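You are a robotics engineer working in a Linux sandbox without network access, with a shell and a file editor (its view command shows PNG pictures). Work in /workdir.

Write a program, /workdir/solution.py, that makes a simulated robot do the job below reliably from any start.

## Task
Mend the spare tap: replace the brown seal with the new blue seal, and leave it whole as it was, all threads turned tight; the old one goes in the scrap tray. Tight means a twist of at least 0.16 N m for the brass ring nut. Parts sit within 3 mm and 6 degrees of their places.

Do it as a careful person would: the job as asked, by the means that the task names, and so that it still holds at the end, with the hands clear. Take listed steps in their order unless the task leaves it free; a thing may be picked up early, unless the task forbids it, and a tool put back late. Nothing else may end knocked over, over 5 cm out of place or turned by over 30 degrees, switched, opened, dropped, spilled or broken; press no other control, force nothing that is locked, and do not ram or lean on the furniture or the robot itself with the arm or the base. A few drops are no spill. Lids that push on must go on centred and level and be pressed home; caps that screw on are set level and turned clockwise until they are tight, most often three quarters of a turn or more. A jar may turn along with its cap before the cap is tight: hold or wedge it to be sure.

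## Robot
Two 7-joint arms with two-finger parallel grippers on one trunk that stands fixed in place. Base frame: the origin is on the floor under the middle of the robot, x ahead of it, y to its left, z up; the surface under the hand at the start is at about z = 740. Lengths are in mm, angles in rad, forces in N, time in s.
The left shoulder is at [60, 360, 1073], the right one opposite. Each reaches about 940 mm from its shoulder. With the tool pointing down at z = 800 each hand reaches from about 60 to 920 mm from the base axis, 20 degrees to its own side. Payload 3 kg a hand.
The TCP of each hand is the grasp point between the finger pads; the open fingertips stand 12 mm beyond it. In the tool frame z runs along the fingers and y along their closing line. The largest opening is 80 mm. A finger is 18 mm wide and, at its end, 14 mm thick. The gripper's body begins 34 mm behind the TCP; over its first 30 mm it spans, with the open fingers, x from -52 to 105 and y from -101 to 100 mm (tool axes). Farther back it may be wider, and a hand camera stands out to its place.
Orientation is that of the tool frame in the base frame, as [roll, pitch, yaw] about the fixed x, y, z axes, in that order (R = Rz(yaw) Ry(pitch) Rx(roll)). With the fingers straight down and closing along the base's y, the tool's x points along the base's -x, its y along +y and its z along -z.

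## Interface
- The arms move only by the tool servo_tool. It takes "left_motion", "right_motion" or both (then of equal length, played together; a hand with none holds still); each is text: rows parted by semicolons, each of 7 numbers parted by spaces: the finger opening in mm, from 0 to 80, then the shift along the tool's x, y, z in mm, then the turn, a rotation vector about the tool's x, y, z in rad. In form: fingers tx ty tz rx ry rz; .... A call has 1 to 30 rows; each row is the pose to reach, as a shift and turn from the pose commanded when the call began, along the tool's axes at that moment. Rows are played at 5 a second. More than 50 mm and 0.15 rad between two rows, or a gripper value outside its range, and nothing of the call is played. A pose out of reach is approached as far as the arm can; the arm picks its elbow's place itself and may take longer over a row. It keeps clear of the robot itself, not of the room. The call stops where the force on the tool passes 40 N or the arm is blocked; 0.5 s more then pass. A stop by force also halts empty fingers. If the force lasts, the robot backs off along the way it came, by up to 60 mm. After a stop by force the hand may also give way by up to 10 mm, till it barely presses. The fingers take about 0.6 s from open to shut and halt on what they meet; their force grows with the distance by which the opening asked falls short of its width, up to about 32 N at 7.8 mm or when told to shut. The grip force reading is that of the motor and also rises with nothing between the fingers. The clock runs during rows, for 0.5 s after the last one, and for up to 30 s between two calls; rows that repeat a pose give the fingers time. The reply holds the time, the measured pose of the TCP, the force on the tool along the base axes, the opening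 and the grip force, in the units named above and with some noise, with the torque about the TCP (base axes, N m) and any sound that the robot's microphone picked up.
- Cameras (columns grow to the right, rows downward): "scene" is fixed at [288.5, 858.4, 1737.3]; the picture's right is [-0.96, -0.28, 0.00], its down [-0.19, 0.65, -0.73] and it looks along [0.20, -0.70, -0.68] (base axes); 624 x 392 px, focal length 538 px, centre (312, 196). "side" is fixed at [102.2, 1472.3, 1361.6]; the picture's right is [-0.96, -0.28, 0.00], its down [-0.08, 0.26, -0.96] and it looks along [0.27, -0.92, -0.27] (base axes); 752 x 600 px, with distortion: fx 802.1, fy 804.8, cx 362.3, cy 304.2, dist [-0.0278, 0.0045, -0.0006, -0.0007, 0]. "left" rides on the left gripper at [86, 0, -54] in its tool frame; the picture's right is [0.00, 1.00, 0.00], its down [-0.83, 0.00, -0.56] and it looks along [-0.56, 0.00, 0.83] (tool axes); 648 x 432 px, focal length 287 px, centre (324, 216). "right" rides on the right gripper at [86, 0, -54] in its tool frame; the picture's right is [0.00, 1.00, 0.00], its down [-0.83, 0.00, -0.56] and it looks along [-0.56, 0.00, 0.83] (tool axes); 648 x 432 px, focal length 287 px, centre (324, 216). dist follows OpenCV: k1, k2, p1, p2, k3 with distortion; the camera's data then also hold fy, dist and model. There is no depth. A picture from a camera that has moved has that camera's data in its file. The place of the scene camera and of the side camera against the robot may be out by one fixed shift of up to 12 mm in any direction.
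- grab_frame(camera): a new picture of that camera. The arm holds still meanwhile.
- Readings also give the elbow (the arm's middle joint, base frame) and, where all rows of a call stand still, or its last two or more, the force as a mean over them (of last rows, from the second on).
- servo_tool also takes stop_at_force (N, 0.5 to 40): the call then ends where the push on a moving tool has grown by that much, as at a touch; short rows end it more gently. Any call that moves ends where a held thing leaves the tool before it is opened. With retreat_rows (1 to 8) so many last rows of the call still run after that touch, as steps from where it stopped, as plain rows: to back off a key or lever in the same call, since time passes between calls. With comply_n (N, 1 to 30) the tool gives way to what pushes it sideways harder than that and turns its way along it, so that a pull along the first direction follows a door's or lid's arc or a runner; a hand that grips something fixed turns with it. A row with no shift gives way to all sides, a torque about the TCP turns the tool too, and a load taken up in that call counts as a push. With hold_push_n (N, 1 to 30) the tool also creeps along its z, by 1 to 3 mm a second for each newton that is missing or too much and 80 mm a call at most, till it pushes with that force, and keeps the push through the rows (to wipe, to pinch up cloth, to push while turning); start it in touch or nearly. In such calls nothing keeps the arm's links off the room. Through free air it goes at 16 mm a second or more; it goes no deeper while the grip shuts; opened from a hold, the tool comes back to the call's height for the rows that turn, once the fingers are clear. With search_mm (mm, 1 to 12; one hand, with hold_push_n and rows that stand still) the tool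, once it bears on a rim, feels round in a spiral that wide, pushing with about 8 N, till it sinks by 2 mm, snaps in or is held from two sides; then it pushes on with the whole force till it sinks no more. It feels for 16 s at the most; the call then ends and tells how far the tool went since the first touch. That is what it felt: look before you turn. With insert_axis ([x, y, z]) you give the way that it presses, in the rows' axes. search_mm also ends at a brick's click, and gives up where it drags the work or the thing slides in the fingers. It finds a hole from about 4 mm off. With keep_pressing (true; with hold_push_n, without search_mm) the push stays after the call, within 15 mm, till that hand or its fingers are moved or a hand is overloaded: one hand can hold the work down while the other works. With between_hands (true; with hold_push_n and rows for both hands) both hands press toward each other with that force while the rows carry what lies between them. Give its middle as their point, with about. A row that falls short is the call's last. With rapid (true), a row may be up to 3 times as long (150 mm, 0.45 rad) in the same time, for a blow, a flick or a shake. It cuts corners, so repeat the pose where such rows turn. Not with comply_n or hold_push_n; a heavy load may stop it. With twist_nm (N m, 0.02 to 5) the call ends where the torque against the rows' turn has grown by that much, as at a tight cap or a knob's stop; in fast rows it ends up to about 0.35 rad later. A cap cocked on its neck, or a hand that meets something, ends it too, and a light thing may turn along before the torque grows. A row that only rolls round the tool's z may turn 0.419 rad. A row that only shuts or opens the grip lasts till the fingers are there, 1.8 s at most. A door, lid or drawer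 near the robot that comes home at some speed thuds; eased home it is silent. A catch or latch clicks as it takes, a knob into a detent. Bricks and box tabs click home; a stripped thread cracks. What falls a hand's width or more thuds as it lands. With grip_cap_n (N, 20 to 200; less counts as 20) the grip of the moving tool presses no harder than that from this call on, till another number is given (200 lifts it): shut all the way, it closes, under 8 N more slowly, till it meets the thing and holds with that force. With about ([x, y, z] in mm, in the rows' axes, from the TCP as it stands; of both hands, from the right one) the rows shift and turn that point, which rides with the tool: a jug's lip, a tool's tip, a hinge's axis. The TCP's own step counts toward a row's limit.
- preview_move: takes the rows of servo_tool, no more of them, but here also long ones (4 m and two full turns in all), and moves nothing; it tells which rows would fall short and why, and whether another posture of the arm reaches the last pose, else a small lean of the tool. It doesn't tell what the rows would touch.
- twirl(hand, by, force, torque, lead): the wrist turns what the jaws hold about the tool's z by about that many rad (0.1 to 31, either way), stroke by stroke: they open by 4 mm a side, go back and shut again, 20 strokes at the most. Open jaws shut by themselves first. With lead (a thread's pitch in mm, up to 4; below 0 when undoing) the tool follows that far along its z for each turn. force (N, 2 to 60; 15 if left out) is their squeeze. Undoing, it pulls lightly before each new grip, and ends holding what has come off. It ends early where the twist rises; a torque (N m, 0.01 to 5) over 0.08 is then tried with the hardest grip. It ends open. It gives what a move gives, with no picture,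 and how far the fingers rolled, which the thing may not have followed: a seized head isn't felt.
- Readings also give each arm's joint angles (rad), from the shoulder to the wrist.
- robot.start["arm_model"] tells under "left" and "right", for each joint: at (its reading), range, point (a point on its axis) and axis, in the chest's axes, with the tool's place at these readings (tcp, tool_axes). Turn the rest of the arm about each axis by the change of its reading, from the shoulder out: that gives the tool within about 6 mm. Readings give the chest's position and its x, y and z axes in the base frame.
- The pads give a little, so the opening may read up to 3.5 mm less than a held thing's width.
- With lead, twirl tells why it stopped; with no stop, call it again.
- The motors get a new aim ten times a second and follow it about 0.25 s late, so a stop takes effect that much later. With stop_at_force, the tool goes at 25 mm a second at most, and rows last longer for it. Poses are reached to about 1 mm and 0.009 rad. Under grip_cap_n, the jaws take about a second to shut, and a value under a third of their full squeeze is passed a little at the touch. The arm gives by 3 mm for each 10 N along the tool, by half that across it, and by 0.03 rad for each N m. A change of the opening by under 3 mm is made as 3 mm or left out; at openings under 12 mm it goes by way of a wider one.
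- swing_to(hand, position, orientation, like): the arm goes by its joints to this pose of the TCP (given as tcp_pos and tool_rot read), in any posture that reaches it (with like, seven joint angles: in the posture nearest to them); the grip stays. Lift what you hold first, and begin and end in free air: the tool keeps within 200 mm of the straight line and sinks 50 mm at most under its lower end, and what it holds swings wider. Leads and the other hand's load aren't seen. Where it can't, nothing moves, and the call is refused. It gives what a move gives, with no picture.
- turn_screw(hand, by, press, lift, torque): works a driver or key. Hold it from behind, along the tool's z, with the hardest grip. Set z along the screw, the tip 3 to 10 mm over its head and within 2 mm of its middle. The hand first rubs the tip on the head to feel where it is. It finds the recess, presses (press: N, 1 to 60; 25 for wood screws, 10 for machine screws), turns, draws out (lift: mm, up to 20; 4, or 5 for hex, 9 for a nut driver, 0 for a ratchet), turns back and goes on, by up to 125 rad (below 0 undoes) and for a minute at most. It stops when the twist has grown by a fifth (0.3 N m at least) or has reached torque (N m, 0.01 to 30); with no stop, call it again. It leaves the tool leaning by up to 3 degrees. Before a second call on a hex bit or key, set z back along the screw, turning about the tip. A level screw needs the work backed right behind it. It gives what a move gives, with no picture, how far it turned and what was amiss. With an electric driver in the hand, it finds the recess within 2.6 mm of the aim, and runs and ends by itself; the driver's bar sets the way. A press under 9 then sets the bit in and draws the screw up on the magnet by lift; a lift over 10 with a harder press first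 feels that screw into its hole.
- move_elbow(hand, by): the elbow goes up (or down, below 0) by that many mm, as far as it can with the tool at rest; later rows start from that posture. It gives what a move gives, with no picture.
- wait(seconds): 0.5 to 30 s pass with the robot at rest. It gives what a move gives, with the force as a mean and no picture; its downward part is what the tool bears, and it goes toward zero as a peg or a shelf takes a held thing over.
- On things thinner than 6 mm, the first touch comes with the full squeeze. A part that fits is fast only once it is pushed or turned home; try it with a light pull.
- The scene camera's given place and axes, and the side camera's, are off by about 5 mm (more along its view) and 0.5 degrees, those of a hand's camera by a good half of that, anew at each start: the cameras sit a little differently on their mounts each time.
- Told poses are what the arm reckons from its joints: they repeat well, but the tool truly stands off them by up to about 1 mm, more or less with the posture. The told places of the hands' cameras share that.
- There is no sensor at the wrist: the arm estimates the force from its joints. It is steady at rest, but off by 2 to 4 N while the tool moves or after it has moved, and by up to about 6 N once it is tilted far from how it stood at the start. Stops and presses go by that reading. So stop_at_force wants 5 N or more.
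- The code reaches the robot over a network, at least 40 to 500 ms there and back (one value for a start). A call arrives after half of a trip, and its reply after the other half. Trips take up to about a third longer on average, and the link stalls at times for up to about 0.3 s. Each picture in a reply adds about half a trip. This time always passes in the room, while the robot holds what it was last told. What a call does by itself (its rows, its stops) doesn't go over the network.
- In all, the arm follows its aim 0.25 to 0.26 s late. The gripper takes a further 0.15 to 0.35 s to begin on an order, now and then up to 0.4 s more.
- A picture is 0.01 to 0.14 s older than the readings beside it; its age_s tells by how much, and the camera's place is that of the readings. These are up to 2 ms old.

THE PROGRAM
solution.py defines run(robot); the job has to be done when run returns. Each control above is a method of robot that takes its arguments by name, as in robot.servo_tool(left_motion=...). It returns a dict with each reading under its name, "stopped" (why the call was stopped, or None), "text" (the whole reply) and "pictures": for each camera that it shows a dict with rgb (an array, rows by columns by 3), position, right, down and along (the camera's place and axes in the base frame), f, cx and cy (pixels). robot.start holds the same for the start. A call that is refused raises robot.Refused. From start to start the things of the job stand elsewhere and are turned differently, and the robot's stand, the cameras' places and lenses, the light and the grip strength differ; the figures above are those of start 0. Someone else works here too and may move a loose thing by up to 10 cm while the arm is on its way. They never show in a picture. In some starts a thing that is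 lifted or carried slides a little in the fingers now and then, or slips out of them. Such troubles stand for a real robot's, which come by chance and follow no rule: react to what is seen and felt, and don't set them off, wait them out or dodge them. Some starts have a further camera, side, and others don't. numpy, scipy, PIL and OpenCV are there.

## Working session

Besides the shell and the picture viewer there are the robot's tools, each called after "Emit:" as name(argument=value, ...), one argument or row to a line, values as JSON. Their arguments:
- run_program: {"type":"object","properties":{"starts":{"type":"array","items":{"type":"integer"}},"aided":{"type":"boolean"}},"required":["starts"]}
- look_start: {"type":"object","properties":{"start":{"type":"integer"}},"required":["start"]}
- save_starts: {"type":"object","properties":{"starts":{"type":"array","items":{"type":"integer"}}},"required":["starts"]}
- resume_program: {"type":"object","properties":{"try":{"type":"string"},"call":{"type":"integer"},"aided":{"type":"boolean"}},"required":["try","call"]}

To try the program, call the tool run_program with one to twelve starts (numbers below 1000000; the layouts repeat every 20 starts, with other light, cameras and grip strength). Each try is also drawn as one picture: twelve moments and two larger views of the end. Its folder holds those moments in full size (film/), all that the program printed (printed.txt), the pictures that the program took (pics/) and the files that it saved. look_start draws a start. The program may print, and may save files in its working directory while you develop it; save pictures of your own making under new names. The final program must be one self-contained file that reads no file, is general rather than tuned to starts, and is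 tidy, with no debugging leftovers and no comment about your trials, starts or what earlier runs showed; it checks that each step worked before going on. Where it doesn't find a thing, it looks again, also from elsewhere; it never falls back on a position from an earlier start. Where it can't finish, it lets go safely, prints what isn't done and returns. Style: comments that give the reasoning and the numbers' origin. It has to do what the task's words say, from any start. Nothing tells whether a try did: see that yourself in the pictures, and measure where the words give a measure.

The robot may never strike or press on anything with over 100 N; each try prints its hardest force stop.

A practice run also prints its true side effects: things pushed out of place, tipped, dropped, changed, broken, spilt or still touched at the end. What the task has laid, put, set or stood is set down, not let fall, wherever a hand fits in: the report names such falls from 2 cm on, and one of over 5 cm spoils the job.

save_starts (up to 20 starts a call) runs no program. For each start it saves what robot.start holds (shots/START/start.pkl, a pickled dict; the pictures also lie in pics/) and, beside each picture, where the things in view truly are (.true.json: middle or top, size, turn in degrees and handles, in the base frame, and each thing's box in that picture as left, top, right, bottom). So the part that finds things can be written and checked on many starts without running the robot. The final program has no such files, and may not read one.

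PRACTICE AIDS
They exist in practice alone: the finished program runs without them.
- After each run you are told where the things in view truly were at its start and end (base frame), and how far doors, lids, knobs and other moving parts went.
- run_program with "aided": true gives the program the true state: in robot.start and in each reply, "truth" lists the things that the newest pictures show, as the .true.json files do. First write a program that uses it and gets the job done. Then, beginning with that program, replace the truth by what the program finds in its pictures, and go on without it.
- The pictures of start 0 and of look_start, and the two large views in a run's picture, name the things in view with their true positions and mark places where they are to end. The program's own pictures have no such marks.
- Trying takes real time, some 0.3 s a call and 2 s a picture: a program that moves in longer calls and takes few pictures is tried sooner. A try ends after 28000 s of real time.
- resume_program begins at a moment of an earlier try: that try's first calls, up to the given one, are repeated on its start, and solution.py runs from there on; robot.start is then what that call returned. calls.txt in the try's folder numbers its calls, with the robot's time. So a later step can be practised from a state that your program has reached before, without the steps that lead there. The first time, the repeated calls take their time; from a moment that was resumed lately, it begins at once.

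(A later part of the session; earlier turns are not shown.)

```bash
cd /workdir && cat src/d_hand.py
```

```text
# --------------------------------------------------------------------------
# Motion: absolute moves on top of servo_tool's relative rows.
# --------------------------------------------------------------------------

FINGERS_DOWN = np.diag([-1.0, 1.0, -1.0])
CAMERA = np.array([86.2, 0.0, -54.0])           # in the tool frame, from the task
CAMERA_LOOKS = np.array([-0.562, 0.0, 0.827])
AT_TCP = np.zeros(3)
MID_YAW = 72                                    # the right wrist turns from about -110 to 255
REACH = 780                                     # from above the shoulder, with the fingers down


def attitude(yaw, roll, tilt):
    """Tool axes. The fingers close along the heading yaw + 90 and the camera stands toward
    yaw + 180; a positive tilt raises the camera and points the fingers that way."""
    return Rotation.from_euler('ZXY', [yaw, roll, tilt], degrees=True).as_matrix() @ FINGERS_DOWN


class Hand:
    """One arm. aim and angles (yaw, roll, tilt) track the pose that it was last told."""

    def __init__(self, robot, side):
        self.robot, self.side, self.reply = robot, side, robot.start
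        self.shoulder = np.array([60.0, 360.0 if side == 'left' else -360.0, 0.0])
        self.opening = min(self.gap, 80.0)
        self.load = None                # (part, its pose in the tool frame)
        self.snaps = 0
        self.shifts, self.mount = [], np.zeros(6)
        self.angles = np.zeros(3)
        self.adopt()

    def reading(self, name):
        return np.array(self.reply[f'{self.side}_{name}'], float)

    @property
    def at(self):
        return self.reading('tcp_pos')

    @property
    def axes(self):
        return Rotation.from_euler('xyz', self.reading('tool_rot')).as_matrix()

    @property
    def gap(self):
        return float(self.reading('finger_gap'))

    @property
    def shift(self):
        return np.median(self.shifts, axis=0)

    @property
    def held(self):
        """Where the part in the fingers is now."""
        pose = self.load[1]
        return Pose(self.at + self.axes @ pose.base, self.axes @ pose.frame, pose.score)

    def hold(self, part, pose):
        """Note a part's pose in the fingers; they centre it along their closing line."""
        base = self.axes.T @ (pose.base - self.at)
        if part is not SPOUT:
            base[1] = 0
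        self.load = part, Pose(base, self.axes.T @ pose.frame, pose.score)

    def centred(self, point):
        """A point, shifted level onto the middle between the fingers."""
        closing = self.axes[:, 1] * FLAT
        return point + closing * ((self.at - point) @ closing)

    def measured_angles(self):
        """The yaw is counted on past half a turn, so that the wrist never winds up."""
        angles = Rotation.from_matrix(self.axes @ FINGERS_DOWN).as_euler('ZXY', degrees=True)
        angles[0] = nearest_turn(angles[0], self.angles[0])
        return angles

    def adopt(self):
        """After a stop, or a call that moves by itself, the arm is told to stay where it is."""
        self.aim, self.angles = self.at, self.measured_angles()

    def call(self, tool, **arguments):
        """Call the robot, listen, and notice a lost load; tells why it stopped, or ''."""
        try:
            self.reply = getattr(self.robot, tool)(**arguments)
        except self.robot.Refused as refusal:
            raise Trouble(f'the robot refused a move ({refusal})') from refusal
        self.snaps += any('snap' in line for line in self.reply['text'].splitlines()
                          if line.startswith('heard'))
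        stopped = self.reply['stopped'] or ''
        if self.load and ('left the tool' in stopped or self.gap < 10):
            slip, self.load = Slip(self.load[0], self.held), None
            self.adopt()
            raise slip
        return stopped

    def play(self, rows, **options):
        text = '; '.join(' '.join(f'{value:.4f}' for value in (self.opening, *row)) for row in rows)
        return self.call('servo_tool', **{f'{self.side}_motion': text}, **options)

    def go(self, target=None, yaw=None, roll=None, tilt=None, point=AT_TCP, step=35, turn=7.5,
           rest=0, **options):
        """Take a point of the tool straight to a target; False if the move was stopped.

        step and turn are per row, within the limits of 50 mm and 0.15 rad. A call has at most
        22 rows of motion, which keeps its rotation vectors under half a turn.
        """
        def aimed():
            return self.aim + attitude(*self.angles) @ point

        target = aimed() if target is None else target
        goal = np.array([old if new is None else new
                         for old, new in zip(self.angles, (yaw, roll, tilt))])
        while True:
            axes, way, swing = attitude(*self.angles), target - aimed(), goal - self.angles
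            count = int(np.ceil(max(np.linalg.norm(way) / step, np.linalg.norm(swing) / turn, 1)))
            shares = np.arange(1, min(count, 22) + 1) / count
            angles = [self.angles + swing * share for share in shares]
            places = [aimed() + way * share - attitude(*each) @ point
                      for share, each in zip(shares, angles)]
            rows = [[*axes.T @ (place - self.aim),
                     *Rotation.from_matrix(axes.T @ attitude(*each)).as_rotvec()]
                    for place, each in zip(places, angles)]
            if self.play(rows + rows[-1:] * rest, **options):
                if 'stop_at_force' in options and np.linalg.norm(swing) < 1 < np.linalg.norm(way):
                    self.aim = self.aim + unit(way) * ((self.at - self.aim) @ unit(way))
                else:
                    self.adopt()
                return False
            self.aim, self.angles = places[-1], angles[-1]
            if count <= 22:
                return True

    def travel(self, target=None, yaw=None, roll=None, tilt=None, **options):
        """A move through free air, which has to arrive."""
        if not self.go(target, yaw, roll, tilt, **options):
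            raise Trouble(f'the {self.side} hand met something on its way')
        miss, askew = self.at - self.aim, self.measured_angles() - self.angles
        if np.linalg.norm(miss) > 8 or np.abs(askew).max() > 4:
            self.adopt()
            raise Trouble(f'the {self.side} hand cannot reach its goal')
        # The arm scatters by about 0.7 mm and 0.3 degrees; the rest is drift in the tracking.
        self.aim = self.aim + miss * max(0, 1 - 0.7 / (np.linalg.norm(miss) + 1e-6))
        self.angles = self.angles + askew - np.clip(askew, -0.3, 0.3)

    def rise(self, z):
        if self.aim[2] < z:
            self.go(at_height(self.aim, z), step=20)

    def feel(self, z, enough=None, force=6, step=3):
        """Go up or down toward z until a touch, and tell the height reached.

        The force estimate jumps by a few N in motion, so a touch short of `enough` only
        counts once it has been felt twice in the same place.
        """
        enough, way = z if enough is None else enough, np.sign(z - self.aim[2])
        for _ in range(6):
            before = self.at[2]
            if (self.go(at_height(self.aim, z), step=step, stop_at_force=force)
                    or way * (self.at[2] - enough) >= 0 or abs(self.at[2] - before) < 1.5):
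                break
        return self.at[2]

    def search(self, push):
        """Let the arm feel round for the hole that the held part has just missed."""
        self.play([np.zeros(6)] * 5, hold_push_n=push, search_mm=4)
        self.adopt()

    def fingers(self, opening):
        """Open (letting go) or shut the fingers, and tell the gap."""
        self.opening = opening
        if opening:
            self.load = None
        self.go(rest=2)
        return self.gap

    def view(self):
        """A picture. The told camera place and the TCP readings differ by a fixed shift."""
        picture = self.robot.grab_frame(camera=self.side)['pictures'][self.side]
        self.shifts.append(np.array(picture['position']) - self.at - self.axes @ CAMERA)
        return View(picture, self.shift, self.mount)

    def look_at(self, target, distance, yaw, tilt=0):
        self.travel(target, yaw, 0, tilt, point=CAMERA + distance * CAMERA_LOOKS, turn=6, step=25)
        return self.view()

    def look_down(self, place, yaw):
        """A wide view from 250 over the table, as near to a place as is easy to reach."""
        way = (place - self.shoulder) * FLAT
        way *= min(1, (REACH - 80) / np.linalg.norm(way))
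        self.rise(CLEAR)
        self.travel(at_height(self.shoulder + way, TABLE + 250), yaw, 0, 22)
        return self.view()

    def check_load(self):
        """See whether the held part has slid: a few mm, or a few degrees about the pads."""
        part = self.load[0]
        if self.gap < part.width - 5:           # a squashed seal is no circle
            return
        view, belief, along = self.view(), self.held, level(self.angles[0])
        if part is SPOUT:
            # It turns in the pads at a light touch, but it fills the picture.
            seen = fit([view], HELD_SPOUT, belief, (4, 1.5, 6, 2, 8, 0), along)
            if seen.score < SEEN:
                seen = best(fit([view], HELD_SPOUT, belief.turned(self.at, angle * along[:, 1]),
                                (4, 1.5, 6, 2, 8, 0), along) for angle in (-8, 8, 16, 24, 32))
            self.hold(part, seen or belief)
        else:
            spread = (4, 1.5, 6, 2, 8, 8 if part.shape.rods else 0)
            self.hold(part, confirm(view, part.shape, belief, spread, along))

    def carry(self, target, heading=None, **options):
        """Take the held part's underside to a target, upright."""
        self.travel(target, *self.righting(heading), point=self.load[1].base, **options)

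    def lower(self, z, enough=None, force=6):
        """Feel the held part's underside down toward z, and tell the height that it reached."""
        depth = self.at[2] - self.held.base[2]
        return self.feel(z + depth, (z if enough is None else enough) + depth, force) - depth

    def righting(self, heading=None):
        """The yaw, roll and tilt that set the held part upright, and toward a heading if given."""
        pose = self.load[1]
        x, y, z = FINGERS_DOWN @ pose.axis
        roll, tilt = np.degrees([np.arctan2(y, np.hypot(x, z)), np.arctan2(-x, z)])
        if heading is None:
            return self.angles[0], roll, tilt
        yaw = heading - heading_of(attitude(0, roll, tilt) @ pose.frame[:, 0])
        return nearest_turn(yaw, MID_YAW), roll, tilt
```

```bash
cd /workdir && sed -n 1,330p src/e_job.py
```

```text
# --------------------------------------------------------------------------
# The job.
# --------------------------------------------------------------------------

ATTEMPTS = 5
LEFT_REST = np.array([480.0, 380.0, 1080.0])
LOOKOUTS = [(620, -130), (620, 60), (600, -330), (450, -100)]    # at 1100, they cover the bench
# Parts are laid out in rows before the tap and to its right, far end first: the handle comes off
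# first, and its lever needs the room. 75 between them lets the open fingers in.
PARKING = [(x, y) for x in (-150, -240) for y in (-320, -245, -170, -95)]
HANDOVER = [(-250, y) for y in (60, -10, 130, 200)]
PARKING_YAW = 90
PEG_HEADING = 200           # on the peg the spout points away from the tap and the leaflet
SEAL_TILT = 60              # leaning so, the hand passes the stem and reaches the foot of the post


class Job:
    def __init__(self, robot):
        self.left, self.right = Hand(robot, 'left'), Hand(robot, 'right')
        self.tap = self.peg = None          # the post's axis at z = 0; the pose of the peg's plate
        self.home = {}                      # by name: each part's pose on the finished tap
        self.where = {}                     # by name: where each part is, or was last
        self.lost = {NEW_SEAL.name}         # the parts that have to be looked for
        self.spots = []                     # free places on the table

    # ---- Looking round ----

    def survey(self):
        """Find the tap, calibrate the right camera on its handle, and find room for the parts."""
        self.left.travel(LEFT_REST, 0, 0, 20)
        hand = self.right
        hand.opening = 70
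        for place in LOOKOUTS:
            hand.rise(CLEAR)
            hand.travel(np.array([*place, 1100.0]), 0, 0, 20)
            views = [hand.view()]
            handle = find_handle(views[0], HANDLE.seat)
            if handle:
                break
        else:
            raise Trouble('the tap is not to be seen')
        dot = handle.base + HANDLE.face[1] * UP
        views += [hand.look_at(dot, distance, yaw) for yaw, distance in ((0, 200), (0, 150), (180, 150))]
        self.tap, hand.mount = calibrate(views, hand.shift, dot)
        lever = with_heading(views, HANDLE, Pose(at_height(self.tap, HANDLE.seat))).heading
        # Two more views, the last as near as a held part, settle the error along the line of sight.
        for height in (70, 8):
            hand.travel(at_height(self.tap, dot[2] + height), nearest_turn(lever + 180, MID_YAW))
            views.append(hand.view())
        self.tap, hand.mount = calibrate(views, hand.shift, dot)
        for part in (HANDLE, DOME, NUT, SLIP_RING, SPOUT, OLD_SEAL):
            pose = Pose(at_height(self.tap, part.seat))
            self.home[part.name] = with_heading(views[:4], part, pose) if part.shape.rods else pose
        self.where = {**self.home, NEW_SEAL.name: Pose(at_height(self.tap - [150, -50, 0], RAILS))}
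        self.home[NEW_SEAL.name] = self.home[OLD_SEAL.name]

        self.spots, view = self.free_spots(hand, PARKING)
        self.find_peg([*views[:2], view])

    def find_peg(self, views):
        """The peg stands beside the block, in line with it. It is wood on wood, so it is found by
        its plate, and then measured from close by and from three sides."""
        hand, bench = self.right, self.home[HANDLE.name].frame
        guess = Pose(at_height(self.tap + bench @ [180, 80, 0], TABLE), bench)
        for reach in (50, 150):
            rough = fit(views, PEG, guess, (reach, reach, 0, 0, 0, 8))
            hand.opening = 78
            views = [hand.look_at(at_height(rough.base, PEG_TOP), 190, yaw) for yaw in (0, 90, 180)]
            self.peg = fit(views, PEG, rough, (6, 6, 0, 0, 0, 4))
            if self.peg.score > 0.2:
                return
        raise Trouble('the peg for the spout is not to be seen')

    def on_tap(self, pose):
        return apart(pose.base, self.tap) < 20

    def look_for(self, part):
        """Find a part anew: on the post or the peg if it was last near them, else on the bench."""
        hand, near = self.right, self.where[part.name].base
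        self.clear_away(self.left)
        hand.opening = 78
        posts = [(at_height(self.tap, part.seat), STEM_TOP)] if apart(near, self.tap) < 80 else []
        if part is SPOUT:
            posts = sorted([(at_height(self.tap, part.seat), STEM_TOP),
                            (at_height(self.peg.base, PEG_PLATE), PEG_TOP)],
                           key=lambda post: apart(post[0], near))
        for foot, top in posts:
            hand.rise(CLEAR)
            views = [hand.look_at(at_height(foot, top - 20), 170 + STEM_TOP - top, yaw, 10)
                     for yaw in (0, 120)]
            pose = find_on_post(views, part, foot, top)
            if pose:
                return pose
        offsets = [(0, 0), (-130, 0), (0, -150), (0, 150), (-130, -150), (-130, 150), (90, 0)]
        for count, (x, y) in enumerate(offsets if part is not SPOUT else []):
            place = near + [x, y, 0]
            view = hand.look_down(place, 90 * (count % 3))
            pose = find_flat(view, part, place, 250 if part in (HANDLE, NEW_SEAL) else 120)
            if pose and not self.is_other_part(part, pose):
                return pose
        raise Trouble(f'the {part.name} is not to be seen')

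    def is_other_part(self, part, pose):
        return any(apart(pose.base, other.base) < 20 for name, other in self.where.items()
                   if name != part.name and name not in self.lost) or self.on_tap(pose)

    def obstacles(self, part):
        """What a hand has to miss on its way down, as upright discs: x, y, top and radius."""
        bench = self.home[HANDLE.name].frame
        edge = [(x, y) for x in np.linspace(-73, 73, 13) for y in np.linspace(-50, 50, 9)]
        discs = [(*at_height(self.tap + bench @ [x, y, 0], BLOCK_TOP), 2) for x, y in edge]
        discs += [(*at_height(self.tap, STEM_TOP), 29), (*at_height(self.peg.base, PEG_TOP), 20)]
        for other in (HANDLE, DOME, NUT, SLIP_RING, SPOUT):
            pose = self.where[other.name]
            if other is not part and other.name not in self.lost:
                discs.append((*pose.base + other.face[1] * UP, 29))
                for start, end, _ in other.shape.rods:
                    discs += [(*pose.base + pose.frame @ point + 10 * UP, 12)
                              for point in np.linspace(start, np.multiply(end, [1.3, 1, 1]), 8)]
        return np.array(discs)

    def best_yaw(self, part, grip, preferred):
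        """The yaw nearest to the preferred one that keeps the hand 12 clear of everything."""
        half = part.width / 2 + 10
        # Fingertips, knuckles, palm, the box behind it and the camera: tool x from and to,
        # half width in tool y, and height of the underside over the TCP.
        body = [(-9, 9, half + 14, -12), (-12, 12, half + 26, 8), (-31, 31, 100, 34),
                (-52, -20, 18, 44), (20, 106, 15, 51)]
        discs = self.obstacles(part)

        def room(yaw):
            x, y, _ = ((discs[:, :3] - grip) @ attitude(yaw, 0, 0)).T
            return min(np.min(np.hypot(x - np.clip(x, back, front), np.maximum(abs(y) - side, 0))
                              - discs[:, 3], where=discs[:, 2] > grip[2] + low - 4, initial=12)
                       for back, front, side, low in body)

        return max(range(-90, 241, 15), key=lambda yaw: room(yaw) - 0.001 * abs(yaw - preferred))

    # ---- Taking and laying down ----

    def clear_away(self, hand):
        """Make room for the other hand."""
        hand.rise(CLEAR)
        if hand is self.left and apart(hand.at, LEFT_REST) > 10:
            hand.travel(LEFT_REST, 0, 0, 20)
        elif hand is self.right:
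            hand.travel(at_height(self.tap + [-130, -280, 0], CLEAR + 35), 30, 0, 0)

    def fetch(self, part, hand=None):
        """Get a part into the hand and up to the travelling height, from wherever it is."""
        if part.name in self.lost:
            self.where[part.name] = self.look_for(part)
        pose = self.where[part.name]
        hand = hand or self.right
        if part is SPOUT:
            self.lift_spout(pose)
        elif self.on_tap(pose):
            self.draw_off(part, pose)
        elif apart(pose.base, hand.shoulder) > REACH:
            other = self.left if hand is self.right else self.right
            self.pick_up(other, part, pose)
            self.set_down(other, shared=True)
            self.pick_up(hand, part, self.where[part.name])
        else:
            self.pick_up(hand, part, pose)

    def grasp(self, hand, part, pose, z):
        """Go down to z with open fingers, shut them, and check by their gap what they hold."""
        self.lost.add(part.name)
        if hand.feel(z, force=8) > z + 3:
            raise Trouble(f'the fingers met something on their way to the {part.name}')
        soft = part in (OLD_SEAL, NEW_SEAL) and not self.on_tap(pose)
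        gap = hand.fingers(0)
        if abs(gap - (SQUASHED if soft else part.width)) > 3:
            hand.fingers(part.width + 20)
            raise Trouble(f'the fingers closed to {gap:.0f}, which is not the {part.name}')
        hand.hold(part, pose)

    def pick_up(self, hand, part, pose):
        """Take a part that lies flat. It may have been moved, so look again just before."""
        self.clear_away(self.left if hand is self.right else self.right)
        self.lost.add(part.name)
        hand.opening = part.width + 20
        grip = pose.base + part.hold * UP
        yaw = (nearest_turn(pose.heading + 180, MID_YAW) if part is HANDLE
               else self.best_yaw(part, grip, PARKING_YAW))
        hand.rise(CLEAR)
        hand.travel(at_height(grip, CLEAR), yaw, 0, 0)
        hand.travel(grip + 50 * UP)
        seen = find_flat(hand.view(), part, pose.base, 14)
        if not seen:
            raise Trouble(f'the {part.name} is no longer where it was')
        if np.linalg.norm(seen.base - pose.base) > 1.5 or part is HANDLE:
            pose = seen
        grip = pose.base + part.hold * UP
        hand.travel(grip + 24 * UP)
        self.grasp(hand, part, pose, grip[2])
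        hand.rise(CLEAR)

    def tap_yaw(self):
        """With this yaw the fingers close square to the spout, and so stay clear of its tube."""
        return nearest_turn(self.home[SPOUT.name].heading, MID_YAW)

    def draw_off(self, part, pose):
        """Take a part off the post with the right hand, straight from above."""
        hand = self.right
        hand.opening = part.width + 20
        yaw = (pose.heading + 180 if part is HANDLE
               else heading_of(pose.axis) + 180 if pose.lean > 15 else self.tap_yaw())
        grip = pose.base + part.hold * UP + 4 * (pose.axis - UP)
        # Lower than this, the palm would come down on the stem.
        grip[2] = max(grip[2], STEM_TOP - 33)
        hand.rise(CLEAR)
        hand.travel(at_height(grip, CLEAR), nearest_turn(yaw, MID_YAW), 0, 0)
        hand.travel(grip + 20 * UP)
        self.grasp(hand, part, pose, grip[2])
        if part is NUT:
            self.unscrew()
        elif part in (HANDLE, DOME) and pose.base[2] < part.seat + 1 and not pose.score:
            # The fingers have centred on a part that is fast: that places the axis best of all.
            self.tap = hand.centred(self.tap)
        if hand.held.base[2] < STEM_TOP:
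            hand.go(hand.aim + (STEM_TOP + 4 - hand.held.base[2]) * UP, step=5)
        hand.rise(CLEAR)

    def unscrew(self):
        """Turn the nut back in strokes, rising with its thread, until a light pull lifts it."""
        hand, (first, last) = self.right, (-60, 220)
        for _ in range(8):
            hand.go(hand.aim + PITCH * (last - hand.angles[0]) / 360 * UP, yaw=last)
            z = hand.aim[2]
            if hand.feel(z + 9, force=8) > z + 6:
                return
            hand.go(at_height(hand.aim, z))
            nut = Pose(at_height(self.tap, hand.held.base[2]))
            hand.fingers(NUT.width + 20)
            hand.travel(at_height(self.tap, z), first, 0, 0)
            self.grasp(hand, NUT, nut, z)
        hand.fingers(NUT.width + 20)
        raise Trouble('the ring nut does not come free')

    def free_spots(self, hand, offsets):
        """These places beside the tap, with those first where a picture shows bare table."""
        spots = [at_height(self.tap + [x, y, 0], TABLE) for x, y in offsets]
        view = hand.look_down(np.mean(spots, axis=0), 0)
        return sorted(spots, key=lambda spot: clutter(view, spot) > 0.03), view

    def set_down(self, hand, shared=False):
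        """Set the held part on the first free spot; a shared one is in reach of both hands."""
        part = hand.load[0]
        spots = self.free_spots(hand, HANDOVER)[0] if shared or hand is self.left else self.spots
        taken = np.array([pose.base for name, pose in self.where.items() if name != part.name])
        for spot in spots:
            if apart(taken, spot).min() > 60:
                hand.rise(CLEAR)
                hand.travel(at_height(spot, CLEAR), PARKING_YAW)
                if self.lay(hand, spot):
                    return
        raise Trouble(f'there is no free place for the {part.name}')

    def lay(self, hand, spot, opening=None):
        """Lower the held part onto a spot and let go, unless it meets something well above."""
        hand.check_load()
        hand.carry(spot + 25 * UP)
        if hand.lower(spot[2] - 3, spot[2] + 3) > spot[2] + 9:
            return False
        self.release(hand, Pose(at_height(hand.held.base, spot[2]), level(hand.held.heading)), opening)
        return True

    def release(self, hand, pose, opening=None):
        part = hand.load[0]
        self.where[part.name] = pose
        self.lost.discard(part.name)
        hand.fingers(opening or part.width + 20)
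        hand.rise(CLEAR)

    def take_off(self, part):
        self.fetch(part)
        self.set_down(self.right)

    # ---- Putting parts back ----

    def thread_on(self, foot, top, enough, heading=None):
        """Lower the held part over a post that ends at top, until its underside is below enough.

        The holes have under 1 mm of play, about as much as the arm's own error, so a part often
        lands on the rim first; the arm's spiral search then finds the way in.
        """
        hand = self.right
        for _ in range(3):
            hand.check_load()
            hand.carry(at_height(foot, top + 6), heading)
            if apart(hand.held.base, foot) > 0.6:
                hand.adopt()
                hand.carry(at_height(foot, top + 6), heading)
            for _ in range(3):
                if hand.lower(foot[2] - 6, enough) > enough:
                    hand.check_load()
                if hand.held.base[2] <= enough:
                    return
                before = hand.at[2]
                hand.search(8)
                if hand.held.base[2] <= enough:
                    return
                if hand.at[2] > before - 1.5:
                    break
            hand.go(hand.aim + (top + 6 - hand.held.base[2]) * UP, step=6)
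        raise Trouble(f'the {hand.load[0].name} does not go on')

    def put_on(self, part):
        hand, home = self.right, self.home[part.name]
        self.fetch(part)
        snaps = hand.snaps
        heading = home.heading if part is HANDLE else None
        hand.travel(at_height(self.tap, CLEAR), nearest_turn(home.heading + 180, MID_YAW)
                    if part is HANDLE else self.tap_yaw())
        self.thread_on(at_height(self.tap, part.seat), STEM_TOP, part.seat + part.slack, heading)
        seated = home._replace(base=at_height(self.tap, part.seat))
        if part is NUT:
            self.tighten()
        elif part is not SLIP_RING:
            self.press_home(snaps)
        self.where[part.name] = seated
        hand.fingers(part.width + 20)
        hand.rise(CLEAR)
        self.inspect(part)

    def press_home(self, snaps):
```

```bash
cd /workdir && sed -n 331,800p src/e_job.py
```

```text
        """The dome and the handle are clips; by the task, 24 N is the most that one needs."""
        hand = self.right
        for force in (26, 32):
            hand.go(hand.aim - 20 * UP, step=1.5, stop_at_force=force)
            if hand.snaps > snaps:
                return
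        raise Trouble(f'the {hand.load[0].name} did not snap home')

    def tighten(self):
        """Screw the nut down, to about twice the 0.16 N m that the task asks for."""
        hand = self.right
        hand.load = None
        for _ in range(4):
            wrist = hand.reading('joint angles')[-1]
            stopped = hand.call('twirl', hand=hand.side, by=25, force=20, torque=0.3, lead=PITCH)
            hand.angles[0] -= np.degrees(hand.reading('joint angles')[-1] - wrist)
            hand.adopt()
            hand.opening = hand.gap
            if 'twist' in stopped:
                return
        raise Trouble('the ring nut does not get tight')

    def inspect(self, part, hand=None):
        """Check by sight that a part sits in its place, within the task's 3 mm and 6 degrees."""
        hand, home = hand or self.right, self.where[part.name]
        view = hand.view()
        seen = confirm(view, part.shape, home, (1, 1, 8, 6, 6, 8 if part.shape.rods else 0))
        turn = np.degrees(Rotation.from_matrix(seen.frame @ home.frame.T).magnitude())
        print(f'   {part.name}: {seen.base - home.base} {turn:.1f} {seen.score:.2f}')
        self.lost.discard(part.name)

    # ---- The spout ----

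    def lift_spout(self, pose):
        """Take the spout by its tube, level it so that its sleeve runs free, and draw it off."""
        hand = self.right
        hand.opening = SPOUT.width + 26
        grip = pose.base + pose.frame @ [TUBE_GRIP, 0, SPOUT.hold]
        hand.rise(CLEAR)
        hand.travel(at_height(grip, CLEAR), nearest_turn(pose.heading, MID_YAW), 0, 0)
        self.lost.add(SPOUT.name)
        # It may have swivelled. The tube's weight cocks the sleeve by the 2 degrees of its play.
        heading = with_heading([hand.view()], SPOUT, pose, 15).heading
        if abs(nearest_turn(heading - pose.heading, 0)) < 5:
            heading = pose.heading
        pose = Pose(pose.base, leaning(heading, 2))
        grip = pose.base + pose.frame @ [TUBE_GRIP, 0, SPOUT.hold + 2]
        hand.travel(grip + 25 * UP, nearest_turn(heading, hand.angles[0]))
        self.grasp(hand, SPOUT, pose, grip[2])
        hand.go(hand.held.base + 4 * UP, tilt=hand.righting()[2], point=hand.load[1].base)
        top = POST_TOP if self.on_tap(pose) else PEG_TOP
        hand.go(hand.aim + (top + 6 - hand.held.base[2]) * UP, step=5)
        hand.rise(CLEAR)

    def hang_spout(self, foot, top, end, heading):
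        """Lower the held spout over a post that has this end, and let go of it.

        A push of 4 N on the sleeve turns the spout in the pads, so it cannot feel for the post.
        Instead the camera looks down the sleeve and sees both, and its own error drops out.
        """
        hand = self.right
        for _ in range(ATTEMPTS):
            hand.rise(CLEAR)
            hand.carry(at_height(foot, STEM_TOP + 22), heading)
            hand.check_load()
            hand.carry(at_height(foot, top + 5), heading, step=20)
            seen = fit([hand.view()], end, Pose(at_height(foot, TABLE)), (6, 6, 0, 0, 0, 0))
            if seen.score > SEEN:
                foot = at_height(seen.base, foot[2])
            hand.carry(at_height(foot, top + 5), heading)
            hand.lower(top - 8)
            sleeve = fit([hand.view()], SPOUT.shape, hand.held, (4, 1.5, 9, 2, 9, 0), level(heading))
            if sleeve.score > SEEN and sleeve.base[2] < top - 4:
                break
        else:
            raise Trouble('the spout does not go on')
        z = hand.lower(foot[2] - 4, foot[2] + 2)
        self.release(hand, Pose(at_height(foot, max(z, foot[2])), level(heading)), SPOUT.width + 26)

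    def take_off_spout(self):
        self.fetch(SPOUT)
        self.park_spout()

    def park_spout(self):
        self.hang_spout(at_height(self.peg.base, PEG_PLATE), PEG_TOP, PEG_END, PEG_HEADING)

    def put_on_spout(self):
        home = self.home[SPOUT.name]
        self.fetch(SPOUT)
        self.hang_spout(at_height(self.tap, SPOUT.seat), POST_TOP, POST_END, home.heading)
        self.where[SPOUT.name] = home
        self.inspect(SPOUT)

    # ---- The seals ----

    def lift_old_seal(self):
        """Take the old seal off the post with the left hand; False if it is not there.

        Down on the flange the pads reach it only with a corner. That will not hold once it leaves
        the stem, squashes and sags by 10. So it is first hung on the post's rim and taken anew.
        """
        hand, yaw, axis = self.left, 105, self.tap
        back = toward(yaw)
        self.clear_away(self.right)
        hand.opening = 76
        hand.rise(CLEAR)
        hand.travel(at_height(axis + 120 * back, CLEAR + 55), yaw, 0, 45)
        hand.travel(at_height(axis + 5 * back, CLEAR - 15), tilt=SEAL_TILT)

        def take(offset, z, pose):
            hand.travel(at_height(axis + offset * back, z + 15), step=20)
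            try:
                self.grasp(hand, OLD_SEAL, pose._replace(base=pose.base + axis), z)
            except Trouble:
                return False
            return True

        # A seal that has slipped may hang on the rim already; else it has run down to the flange.
        hung = Pose(at_height(9 * back, POST_TOP - 12), leaning(yaw, 42))
        if not (OLD_SEAL.name in self.lost and take(9, POST_TOP - 6, hung)):
            # At this height the fingers' corners just clear the flange.
            if not take(5, OLD_SEAL.seat + 15.5, Pose(OLD_SEAL.seat * UP)):
                return False
            # The fingers have centred on the seal: that is where this arm has the axis.
            axis = hand.centred(axis)
            hand.go(at_height(axis + 5 * back, POST_TOP + 22), step=6)
            hand.go(at_height(axis + 13 * back, POST_TOP + 22), step=4)
            hand.feel(POST_TOP + 5, POST_TOP + 20, force=5, step=2)
            hand.fingers(60)
            if not take(9, POST_TOP - 6, hung):
                raise Trouble('the brown seal did not stay on the rim of the post')
        # Leaning back by the angle at which it hangs will level it, just below the fingertips.
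        to_tool = attitude(0, 0, SEAL_TILT - 42).T
        hand.load = OLD_SEAL, Pose(to_tool @ (-18 * UP), to_tool)
        hand.go(at_height(axis + 6 * back, POST_TOP + 9), step=4)
        hand.go(at_height(hand.aim, STEM_TOP + 22), step=4)
        hand.rise(CLEAR)
        return True

    def scrap_old_seal(self):
        hand = self.left
        if apart(self.where[OLD_SEAL.name].base, self.tap) > 40 or not self.lift_old_seal():
            self.fetch(OLD_SEAL, hand)
        tray = self.tap + [50, 200, 0]
        for _ in range(3):
            tray = self.look_for_tray(tray)
            hand.carry(tray + 110 * UP)
            seen = find_tray(hand.view())
            if seen is not None and apart(seen, tray) < 15:
                break
        if not self.lay(hand, tray, 56):
            raise Trouble('something is in the way over the scrap tray')
        self.inspect(OLD_SEAL, hand)

    def look_for_tray(self, near):
        hand = self.left
        for x, y in [(-40, 0), (-100, 100), (-100, -150), (-250, 0)]:
            tray = find_tray(hand.look_down(near + [x, y, 0], 105))
            if tray is not None:
                return tray
        raise Trouble('the scrap tray is not to be seen')

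    def put_on_new_seal(self):
        """Thread the new seal on from above, then lean the hand over to take it down the post."""
        hand = self.right
        self.fetch(NEW_SEAL)
        hand.travel(at_height(self.tap, CLEAR), -90)
        hand.carry(at_height(self.tap, STEM_TOP + 4))
        # It springs round once the stem is inside it.
        hand.lower(POST_TOP + 12)
        hand.go(rest=4)
        if hand.gap < NEW_SEAL.width - 4:
            raise Trouble('the blue seal missed the stem')
        self.thread_on(at_height(self.tap, POST_TOP - 8), POST_TOP + 4, POST_TOP - 8)
        hand.lower(POST_TOP - 14)
        # The post keeps the seal level while the pads turn on it; going a little too far and
        # back takes out the drag.
        middle = hand.load[1].base + 4 * hand.load[1].axis
        for tilt in (SEAL_TILT + 8, SEAL_TILT):
            hand.go(tilt=tilt, point=middle, turn=3)
        hand.feel(NEW_SEAL.seat + 7, NEW_SEAL.seat + 17)
        self.release(hand, self.home[NEW_SEAL.name], 60)
        hand.travel(at_height(self.tap, CLEAR), tilt=0)
        self.inspect(NEW_SEAL)

    # ---- The whole ----

    def let_go(self):
        """After trouble: put down what the hands hold, open them and draw them back."""
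        for hand in (self.left, self.right):
            if hand.load and hand.load[0] is SPOUT:
                self.park_spout()
            elif hand.load:
                self.set_down(hand)
            if hand.opening < 20:
                hand.fingers(76)
            hand.rise(CLEAR)

    def steps(self):
        stack = (HANDLE, DOME, NUT, SLIP_RING)
        return [('find the tap', self.survey),
                *[(f'take off the {part.name}', partial(self.take_off, part)) for part in stack],
                ('take off the spout', self.take_off_spout),
                ('put the brown seal in the scrap tray', self.scrap_old_seal),
                ('put on the blue seal', self.put_on_new_seal),
                ('put on the spout', self.put_on_spout),
                *[(f'put on the {part.name}', partial(self.put_on, part)) for part in stack[::-1]]]

    def attempt(self, name, step):
        for count in range(ATTEMPTS):
            try:
                if count:
                    self.let_go()
                step()
                return True
            except Trouble as trouble:
                print(f'Trying to {name}: {trouble}.')
                if isinstance(trouble, Slip):
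                    self.where[trouble.part.name] = trouble.pose
        return False


def run(robot):
    job = Job(robot)
    steps = job.steps()
    while steps and job.attempt(*steps[0]):
        steps.pop(0)
    job.attempt('let go', job.let_go)
    if steps:
        print('Not done: ' + '; '.join(name for name, _ in steps) + '.')
    else:
        print('The tap is mended.')
```

```bash
cd /workdir && ls runs | tail -30; cat dev/tr.sh; cat dev/mk.py; ls dev; for s in 9 13 16 7 18; do echo "== $s"; cat runs/046_start$s/printed.txt | head -50; done
```

```text
039_start2
040_start4
040_start5
040_start6
040_start7
040_start8
040_start9
041_start10
041_start11
041_start12
041_start13
041_start14
041_start15
041_start7
041_start9
042_start11
042_start4
043_start4
044_start11
044_start4
045_start11
045_start4
046_start11
046_start13
046_start16
046_start17
046_start18
046_start6
046_start7
046_start9
#!/bin/bash
# tr.sh RUN FROM TO : compact trace between two call numbers
awk -v a=$2 -v b=$3 '{n=($1=="##")?$2:$1} n ~ /^[0-9]+$/ {c=n+0} c>=a && c<=b' /workdir/runs/$1*/trace.txt | sed -E "s/[a-z_]+\/([a-z_]+\/[a-z_]+) /\1 /; s/^([0-9]+) ([a-z_]+\/)+([a-z_]+\/[a-z_]+) /\1 \3 /; s/the force on the tool changed.*(\[|$)/TOUCH /; s/ +/ /g; s/\[ /[/g; s/'stop_at_force': /f/; s/ Tz [-0-9.]+//" | cut -c1-${4:-170}
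# mk.py            -> final program;  mk.py spy -> with logging;  mk.py RUN STEPWORDS [LASTWORDS|experiment.py] -> resume build
import sys,glob,pickle
src=''.join(open(f).read() for f in sorted(glob.glob('/workdir/src/*.py')))
a=sys.argv[1:]
if a: src+=open('/workdir/dev/spy.py').read()
if len(a)>1:
    st=pickle.load(open(glob.glob('/workdir/runs/'+a[0]+'*/states.pkl')[0],'rb'))
    n,(name,state)=[(n,s) for n,s in st.items() if a[1] in s[0]][0]
    last=None
    if len(a)>2 and a[2].endswith('.py'): src+=open(a[2]).read()
    elif len(a)>2: last=a[2]
    src+='RESUME = %r\n'%((n,name,state,last),); print('call',n,name)
compile(src,'solution.py','exec'); open('/workdir/solution.py','w').write(src)
an.py
b_vision_old.py
base.py
cal.pkl
cam.py
data.py
e1.py
e10.py
e11.py
e12.py
e13.py
e14.py
e15.py
e16.py
e2.py
e20.py
e21.py
e22.py
e23.py
e24.py
e25.py
e26.py
e27.py
e28.py
e29.py
e3.py
e4.py
e5.py
e6.py
e7.py
e8.py
e9.py
ev.py
hist.py
kin.py
lib.py
ls.py
mk.py
mont.py
p1.py
shapes.py
spy.py
tr.sh
v0.py
x1.py
== 9
Trying to take off the ring nut: the ring nut slipped out of the fingers.
   brown seal: [-0.9  1.2  0.5] 0.1 0.74
   blue seal: [0. 0. 0.] 0.0 0.47
   spout: [0. 0. 0.] 0.0 0.66
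Trying to put on the slip ring: the slip ring is no longer where it was.
   slip ring: [0. 0. 0.] 0.0 0.52
   ring nut: [0. 0. 0.] 0.0 0.67
   dome: [0. 0. 0.] 0.0 0.65
Trying to put on the handle: the handle slipped out of the fingers.
Trying to put on the handle: the handle is not to be seen.
Trying to put on the handle: the handle is not to be seen.
Trying to put on the handle: the handle is not to be seen.
Trying to put on the handle: the handle is not to be seen.
Not done: put on the handle.
t=818 calls=352
== 13
Trying to put the brown seal in the scrap tray: the brown seal slipped out of the fingers.
Trying to put the brown seal in the scrap tray: the brown seal slipped out of the fingers.
   brown seal: [0. 0. 0.] 0.0 0.37
   blue seal: [0. 0. 0.] 0.0 0.43
   spout: [0. 0. 0.] 0.0 0.66
   slip ring: [0. 0. 0.] 0.0 0.47
   ring nut: [0. 0. 0.] 0.0 0.66
Trying to put on the dome: the dome slipped out of the fingers.
   dome: [0. 0. 0.] 0.0 0.59
Trying to put on the handle: the handle slipped out of the fingers.
Trying to put on the handle: the handle is not to be seen.
Trying to put on the handle: the handle is not to be seen.
Trying to put on the handle: the handle is not to be seen.
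Trying to put on the handle: the right hand cannot reach its goal.
Not done: put on the handle.
t=898 calls=367
== 16
Trying to put the brown seal in the scrap tray: the brown seal slipped out of the fingers.
Trying to put the brown seal in the scrap tray: the brown seal slipped out of the fingers.
Trying to put the brown seal in the scrap tray: the brown seal slipped out of the fingers.
Trying to put the brown seal in the scrap tray: the right hand met something on its way.
Trying to put the brown seal in the scrap tray: the brown seal slipped out of the fingers.
Not done: put the brown seal in the scrap tray; put on the blue seal; put on the spout; put on the slip ring; put on the ring nut; put on the dome; put on the handle.
t=480 calls=241
== 7
Trying to put the brown seal in the scrap tray: the brown seal slipped out of the fingers.
   brown seal: [0. 0. 0.] 0.0 0.58
   blue seal: [0. 0. 0.] 0.0 0.41
   spout: [0. 0. 0.] 0.0 0.58
   slip ring: [0. 0. 0.] 0.0 0.41
   ring nut: [0. 0. 0.] 0.0 0.64
   dome: [0. 0. 0.] 0.0 0.57
Trying to put on the handle: the handle slipped out of the fingers.
   handle: [0. 0. 0.] 0.0 0.73
The tap is mended.
t=630 calls=285
== 18
Trying to put the brown seal in the scrap tray: the brown seal slipped out of the fingers.
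Trying to put the brown seal in the scrap tray: the brown seal slipped out of the fingers.
   brown seal: [0. 0. 0.] 0.0 0.44
   blue seal: [0. 0. 0.] 0.0 0.44
   spout: [0. 0. 0.] 0.0 0.67
   slip ring: [0. 0. 0.] 0.0 0.57
   ring nut: [0. 0. 0.] 0.0 0.68
   dome: [0. 0. 0.] 0.0 0.53
   handle: [0. 0. 0.] 0.0 0.72
The tap is mended.
t=669 calls=298
```

```bash
cd /workdir && cat dev/spy.py; for s in 9 13 7; do echo "== $s"; grep -n "left the tool" runs/046_start$s/trace.txt | cut -c1-260; done
```

```text
# ======================= development wrapper (not part of the program) =======================
import sys as _sys, pickle as _pickle, inspect as _inspect, traceback as _tb, re as _re
np.set_printoptions(precision=1, suppress=True, linewidth=200)
_run, _Job = run, Job
_S = dict(n=0, truth={}, log=[], job=None, t=0, states={})
_NAMES = {'handle': 'chrome handle', 'dome': 'dome cover', 'ring nut': 'ring nut', 'slip ring': 'slip ring', 'spout': 'swivel spout', 'brown seal': 'brown seal', 'blue seal': 'blue seal'}
def _true(name):
    t = [v for k, v in _S['truth'].items() if _NAMES[name] in k]
    if not t: return None
    t = t[0]; c = np.array(t['centre'], float)
    b = c - {'handle': 37.2, 'spout': 78.2}.get(name, 0) * toward(t['yaw']) - UP * {'handle': 18.3, 'spout': 41, 'dome': 12, 'ring nut': 8.5}.get(name, 4)
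    if name == 'spout': b = c - leaning(t['yaw'], t['tilt']) @ [78, 0, 41.5]
    return b, t['tilt'], t['yaw']
def _stack():
    f = _sys._getframe(2); out = []
    while f:
        n = f.f_code.co_name
        if n not in ('call', 'play', 'go', 'run', 'attempt', '<listcomp>', '<genexpr>', '<module>', 'f', '_resume') and f.f_code.co_filename == _stack.__code__.co_filename: out.append(n)
        f = f.f_back
    return '/'.join(out[::-1])
class _Spy:
    def __init__(s, robot, trace): s.r, s.trace, s.start, s.Refused = robot, trace, robot.start, robot.Refused
    def __getattr__(s, tool):
        def f(**kw):
            r = getattr(s.r, tool)(**kw); _S['n'] += 1; where = _stack(); job = _S['job']
            t = r.get('truth') or []
            if isinstance(t, dict): t = t.get('things', t)
            now = {x['name']: x for x in t}
            if tool == 'grab_frame':
                _S['truth'].update(now); h = getattr(job, kw['camera'], None)
                _S['log'].append(dict(n=_S['n'], tag=where, cam=kw['camera'], truth=now, at=h and h.at, axes=h and h.axes, gap=h and h.gap, mount=h and h.mount, shift=h.shift if h and h.shifts else None, tap=job.tap, load=h and h.load and (h.load[0].name, tuple(h.held))))
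                print(_S['n'], where, 'PIC', kw['camera'], file=s.trace)
            elif 'left_tcp_pos' in r:
                side = kw.get('hand') or ('left' if 'left_motion' in kw else 'right'); _S['t'] = r['time']
                ex = [x for x in r['text'].split('\n') if x and not x.startswith(('left', 'right', 'chest', 'time', 'stopped', 'stops so'))]
                opts = {k: v for k, v in kw.items() if not k.endswith('motion') and k != 'hand'}
                a = Rotation.from_matrix(Rotation.from_euler('xyz', r[side + '_tool_rot']).as_matrix() @ FINGERS_DOWN).as_euler('ZXY', degrees=True)
                print(_S['n'], where, side[0], 't%.0f' % r['time'], np.array(r[side + '_tcp_pos']) - (job.tap if job.tap is not None else 0), a, 'F', np.array(r[side + '_force']), 'Tz', r[side + '_torque'][2], 'gap', r[side + '_finger_gap'], opts or '', _re.sub(r'stopped in row (\d+) \(\w+ hand\): ', r'r\1 ', r['stopped'] or '')[:70], ex or '', file=s.trace)
            s.trace.flush()
            return r
        return f
class Job(_Job):
    def __init__(s, robot):
        _S['job'] = s; _Job.__init__(s, robot)
    def attempt(s, name, step):
        _S['states'][_S['n']] = (name, _dump(s))
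        print('##', _S['n'], name, file=_S['trace'])
        return _Job.attempt(s, name, step)
def _dump(s):
    hands = {h.side: dict(aim=h.aim.tolist(), angles=h.angles.tolist(), opening=float(h.opening), shift=h.shift.tolist() if h.shifts else None, mount=h.mount.tolist()) for h in (s.left, s.right)}
    P = lambda p: p and (p.base.tolist(), p.frame.tolist(), float(p.score))
    return dict(hands=hands, tap=None if s.tap is None else s.tap.tolist(), peg=P(s.peg), home={k: P(v) for k, v in s.home.items()}, where={k: P(v) for k, v in s.where.items()}, lost=sorted(s.lost), spots=[x.tolist() for x in s.spots])
def _load(s, d):
    P = lambda p: p and Pose(np.array(p[0]), np.array(p[1]), p[2])
    s.tap = np.array(d['tap']); s.peg = P(d['peg']); s.home = {k: P(v) for k, v in d['home'].items()}; s.where = {k: P(v) for k, v in d['where'].items()}; s.lost = set(d['lost']); s.spots = [np.array(x) for x in d['spots']]
    for h in (s.left, s.right):
        e = d['hands'][h.side]; h.aim, h.angles, h.opening, h.mount = np.array(e['aim']), np.array(e['angles']), e['opening'], np.array(e['mount']); h.shifts = [np.array(e['shift'])] * 5 if e['shift'] else []
_check = Hand.check_load
def _cl(h):
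    before = h.held; n = _S['n']; _check(h); t = _true(h.load[0].name); A = level(h.angles[0]); p = h.held
    print('     load', h.load[0].name, 'moved', A.T @ (p.base - before.base), 'axis', np.degrees(A.T @ p.axis)[:2], 'head %.1f score %.2f base z %.1f' % (p.heading, p.score, p.base[2]), ('ERR %s true tilt %s yaw %s' % (A.T @ (p.base - t[0]), t[1], t[2])) if t and n != _S['n'] else '', file=_S['trace'])
_cl.__name__ = 'check_load'; Hand.check_load = _cl
class _Tee:
    def __init__(s, *f): s.f = f
    def write(s, x):
        for f in s.f: f.write(x)
    def flush(s): pass
RESUME = None
def run(robot):
    out = _sys.stdout; _S['trace'] = tr = open('trace.txt', 'w'); _sys.stdout = _Tee(out, tr)
    try:
        spy = _Spy(robot, tr)
        if RESUME is None: _run(spy)
        else: _resume(spy)
    except Exception: _tb.print_exc(file=_sys.stdout)
    finally:
        print('t=%.0f calls=%d' % (_S['t'], _S['n'])); _sys.stdout = out; tr.close(); _pickle.dump(_S['log'], open('log.pkl', 'wb')); _pickle.dump(_S['states'], open('states.pkl', 'wb'))
def _resume(spy):
    n, name, state, last = RESUME; _S['n'] = n
    job = Job(spy); _load(job, state)
    if 'experiment' in globals(): return experiment(job, spy)
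    steps = job.steps(); names = [s[0] for s in steps]
    for s in steps[names.index(name):names.index(last) + 1 if last else None]:
        if not job.attempt(*s): print('FAILED', s[0]); break
== 9
97:91 take_off/fetch/draw_off r t214 [  0.1   0.1 891.4] [-140.1   -0.1   -0.1] F [ 1.6 -2.9  0.2] Tz -0.07 gap 28.6  r5 the held thing left the tool; the commanded pose is now the measure 
318:286 put_on/travel r t690 [ -96.3 -209.   944.7] [89.6  0.3 -0.1] F [ 0.7 -3.4  0.6] Tz 0.1 gap 0.0  r4 the held thing left the tool; the commanded pose is now the measure ['heard: thud']
== 13
156:144 scrap_old_seal/lift_old_seal l t340 [ -2.    5.7 895. ] [104.8   0.2  60.2] F [-1.3  1.2 -2.6] Tz -0.01 gap 24.2  r9 the held thing left the tool; the commanded pose is now the measure 
181:168 scrap_old_seal/fetch/draw_off r t396 [  0.7  -0.1 901.3] [144.7  -0.1   0.1] F [-0.3 -0.3  0.7] Tz -0.17 gap 4.0  r8 the held thing left the tool; the commanded pose is now the measure 
318:286 put_on/fetch/pick_up/rise r t724 [-150.2 -243.8  842.8] [90.   0.   0.1] F [ 1.3 -0.8 -0.5] Tz -0.06 gap 0.0  r5 the held thing left the tool; the commanded pose is now the measure 
348:312 put_on/fetch/pick_up/rise r t781 [-151.4 -319.   863.2] [89.9 -0.3  0.2] F [0.5 0.1 0.5] Tz -0.18 gap 21.8  r6 the held thing left the tool; the commanded pose is now the measure 
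== 7
156:144 scrap_old_seal/lift_old_seal l t304 [ -1.9   5.4 891. ] [104.7   0.1  59.9] F [-0.1 -1.1 -0.8] Tz -0.05 gap 23.7  r8 the held thing left the tool; the commanded pose is now the measure 
295:264 put_on/fetch/pick_up/rise r t594 [-150.5 -319.8  834.3] [89.6  0.2 -0. ] F [ 1.5  0.7 -0.4] Tz -0.13 gap 0.0  r5 the held thing left the tool; the commanded pose is now the measure 
```

```bash
cd /workdir && for s in 16 18; do echo "== $s"; grep -n "left the tool" runs/046_start$s/trace.txt | cut -c1-260; done; grep "##" runs/046_start9/trace.txt; ls runs/046_start9 runs/046_start9/film
```

```text
== 16
156:144 scrap_old_seal/lift_old_seal l t285 [ -1.3   5.6 894.1] [105.   -0.2  60.1] F [-3.7  0.9  1.1] Tz 0.17 gap 23.8  r9 the held thing left the tool; the commanded pose is now the measure 
181:168 scrap_old_seal/fetch/draw_off r t333 [  6.5   3.2 901.2] [-156.7    0.1    0.4] F [ 0.7 -0.6  0.8] Tz -0.22 gap 3.3  r8 the held thing left the tool; the commanded pose is now the measure 
207:193 scrap_old_seal/fetch/draw_off r t386 [  0.7  -7.9 900.7] [88.4 -0.1 -0.1] F [-0.1 -1.1 -1.3] Tz -0.31 gap 17.2  r8 the held thing left the tool; the commanded pose is now the measure 
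255:239 scrap_old_seal/fetch/draw_off r t477 [  2.1 -11.1 897.1] [94.4 -0.1 -0.1] F [ 1.6 -1.9  0.2] Tz 0.02 gap 0.0  r8 the held thing left the tool; the commanded pose is now the measure 
== 18
157:145 scrap_old_seal/lift_old_seal l t308 [ -2.3   5.9 891. ] [105.1   0.2  59.8] F [ 0.4 -0.6  0.9] Tz -0.23 gap 32.5  r8 the held thing left the tool; the commanded pose is now the measure 
182:169 scrap_old_seal/fetch/draw_off r t359 [  2.7  -8.1 899.5] [93.3  0.  -0.1] F [ 0.  -1.7 -0.6] Tz -0.14 gap 12.3  r8 the held thing left the tool; the commanded pose is now the measure 
## 0 find the tap
## 23 take off the handle
## 36 take off the dome
## 48 take off the ring nut
## 121 take off the slip ring
## 133 take off the spout
## 151 put the brown seal in the scrap tray
## 177 put on the blue seal
## 204 put on the spout
## 224 put on the slip ring
## 245 put on the ring nut
## 261 put on the dome
## 278 put on the handle
## 352 let go
runs/046_start9:
calls.txt
film
film.png
log.pkl
pics
printed.txt
solution.py
states.pkl
trace.txt

runs/046_start9/film:
00_0s.png
01_30s.png
02_73s.png
03_98s.png
04_129s.png
05_163s.png
06_235s.png
07_299s.png
08_372s.png
09_461s.png
10_710s.png
11_819s.png
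```

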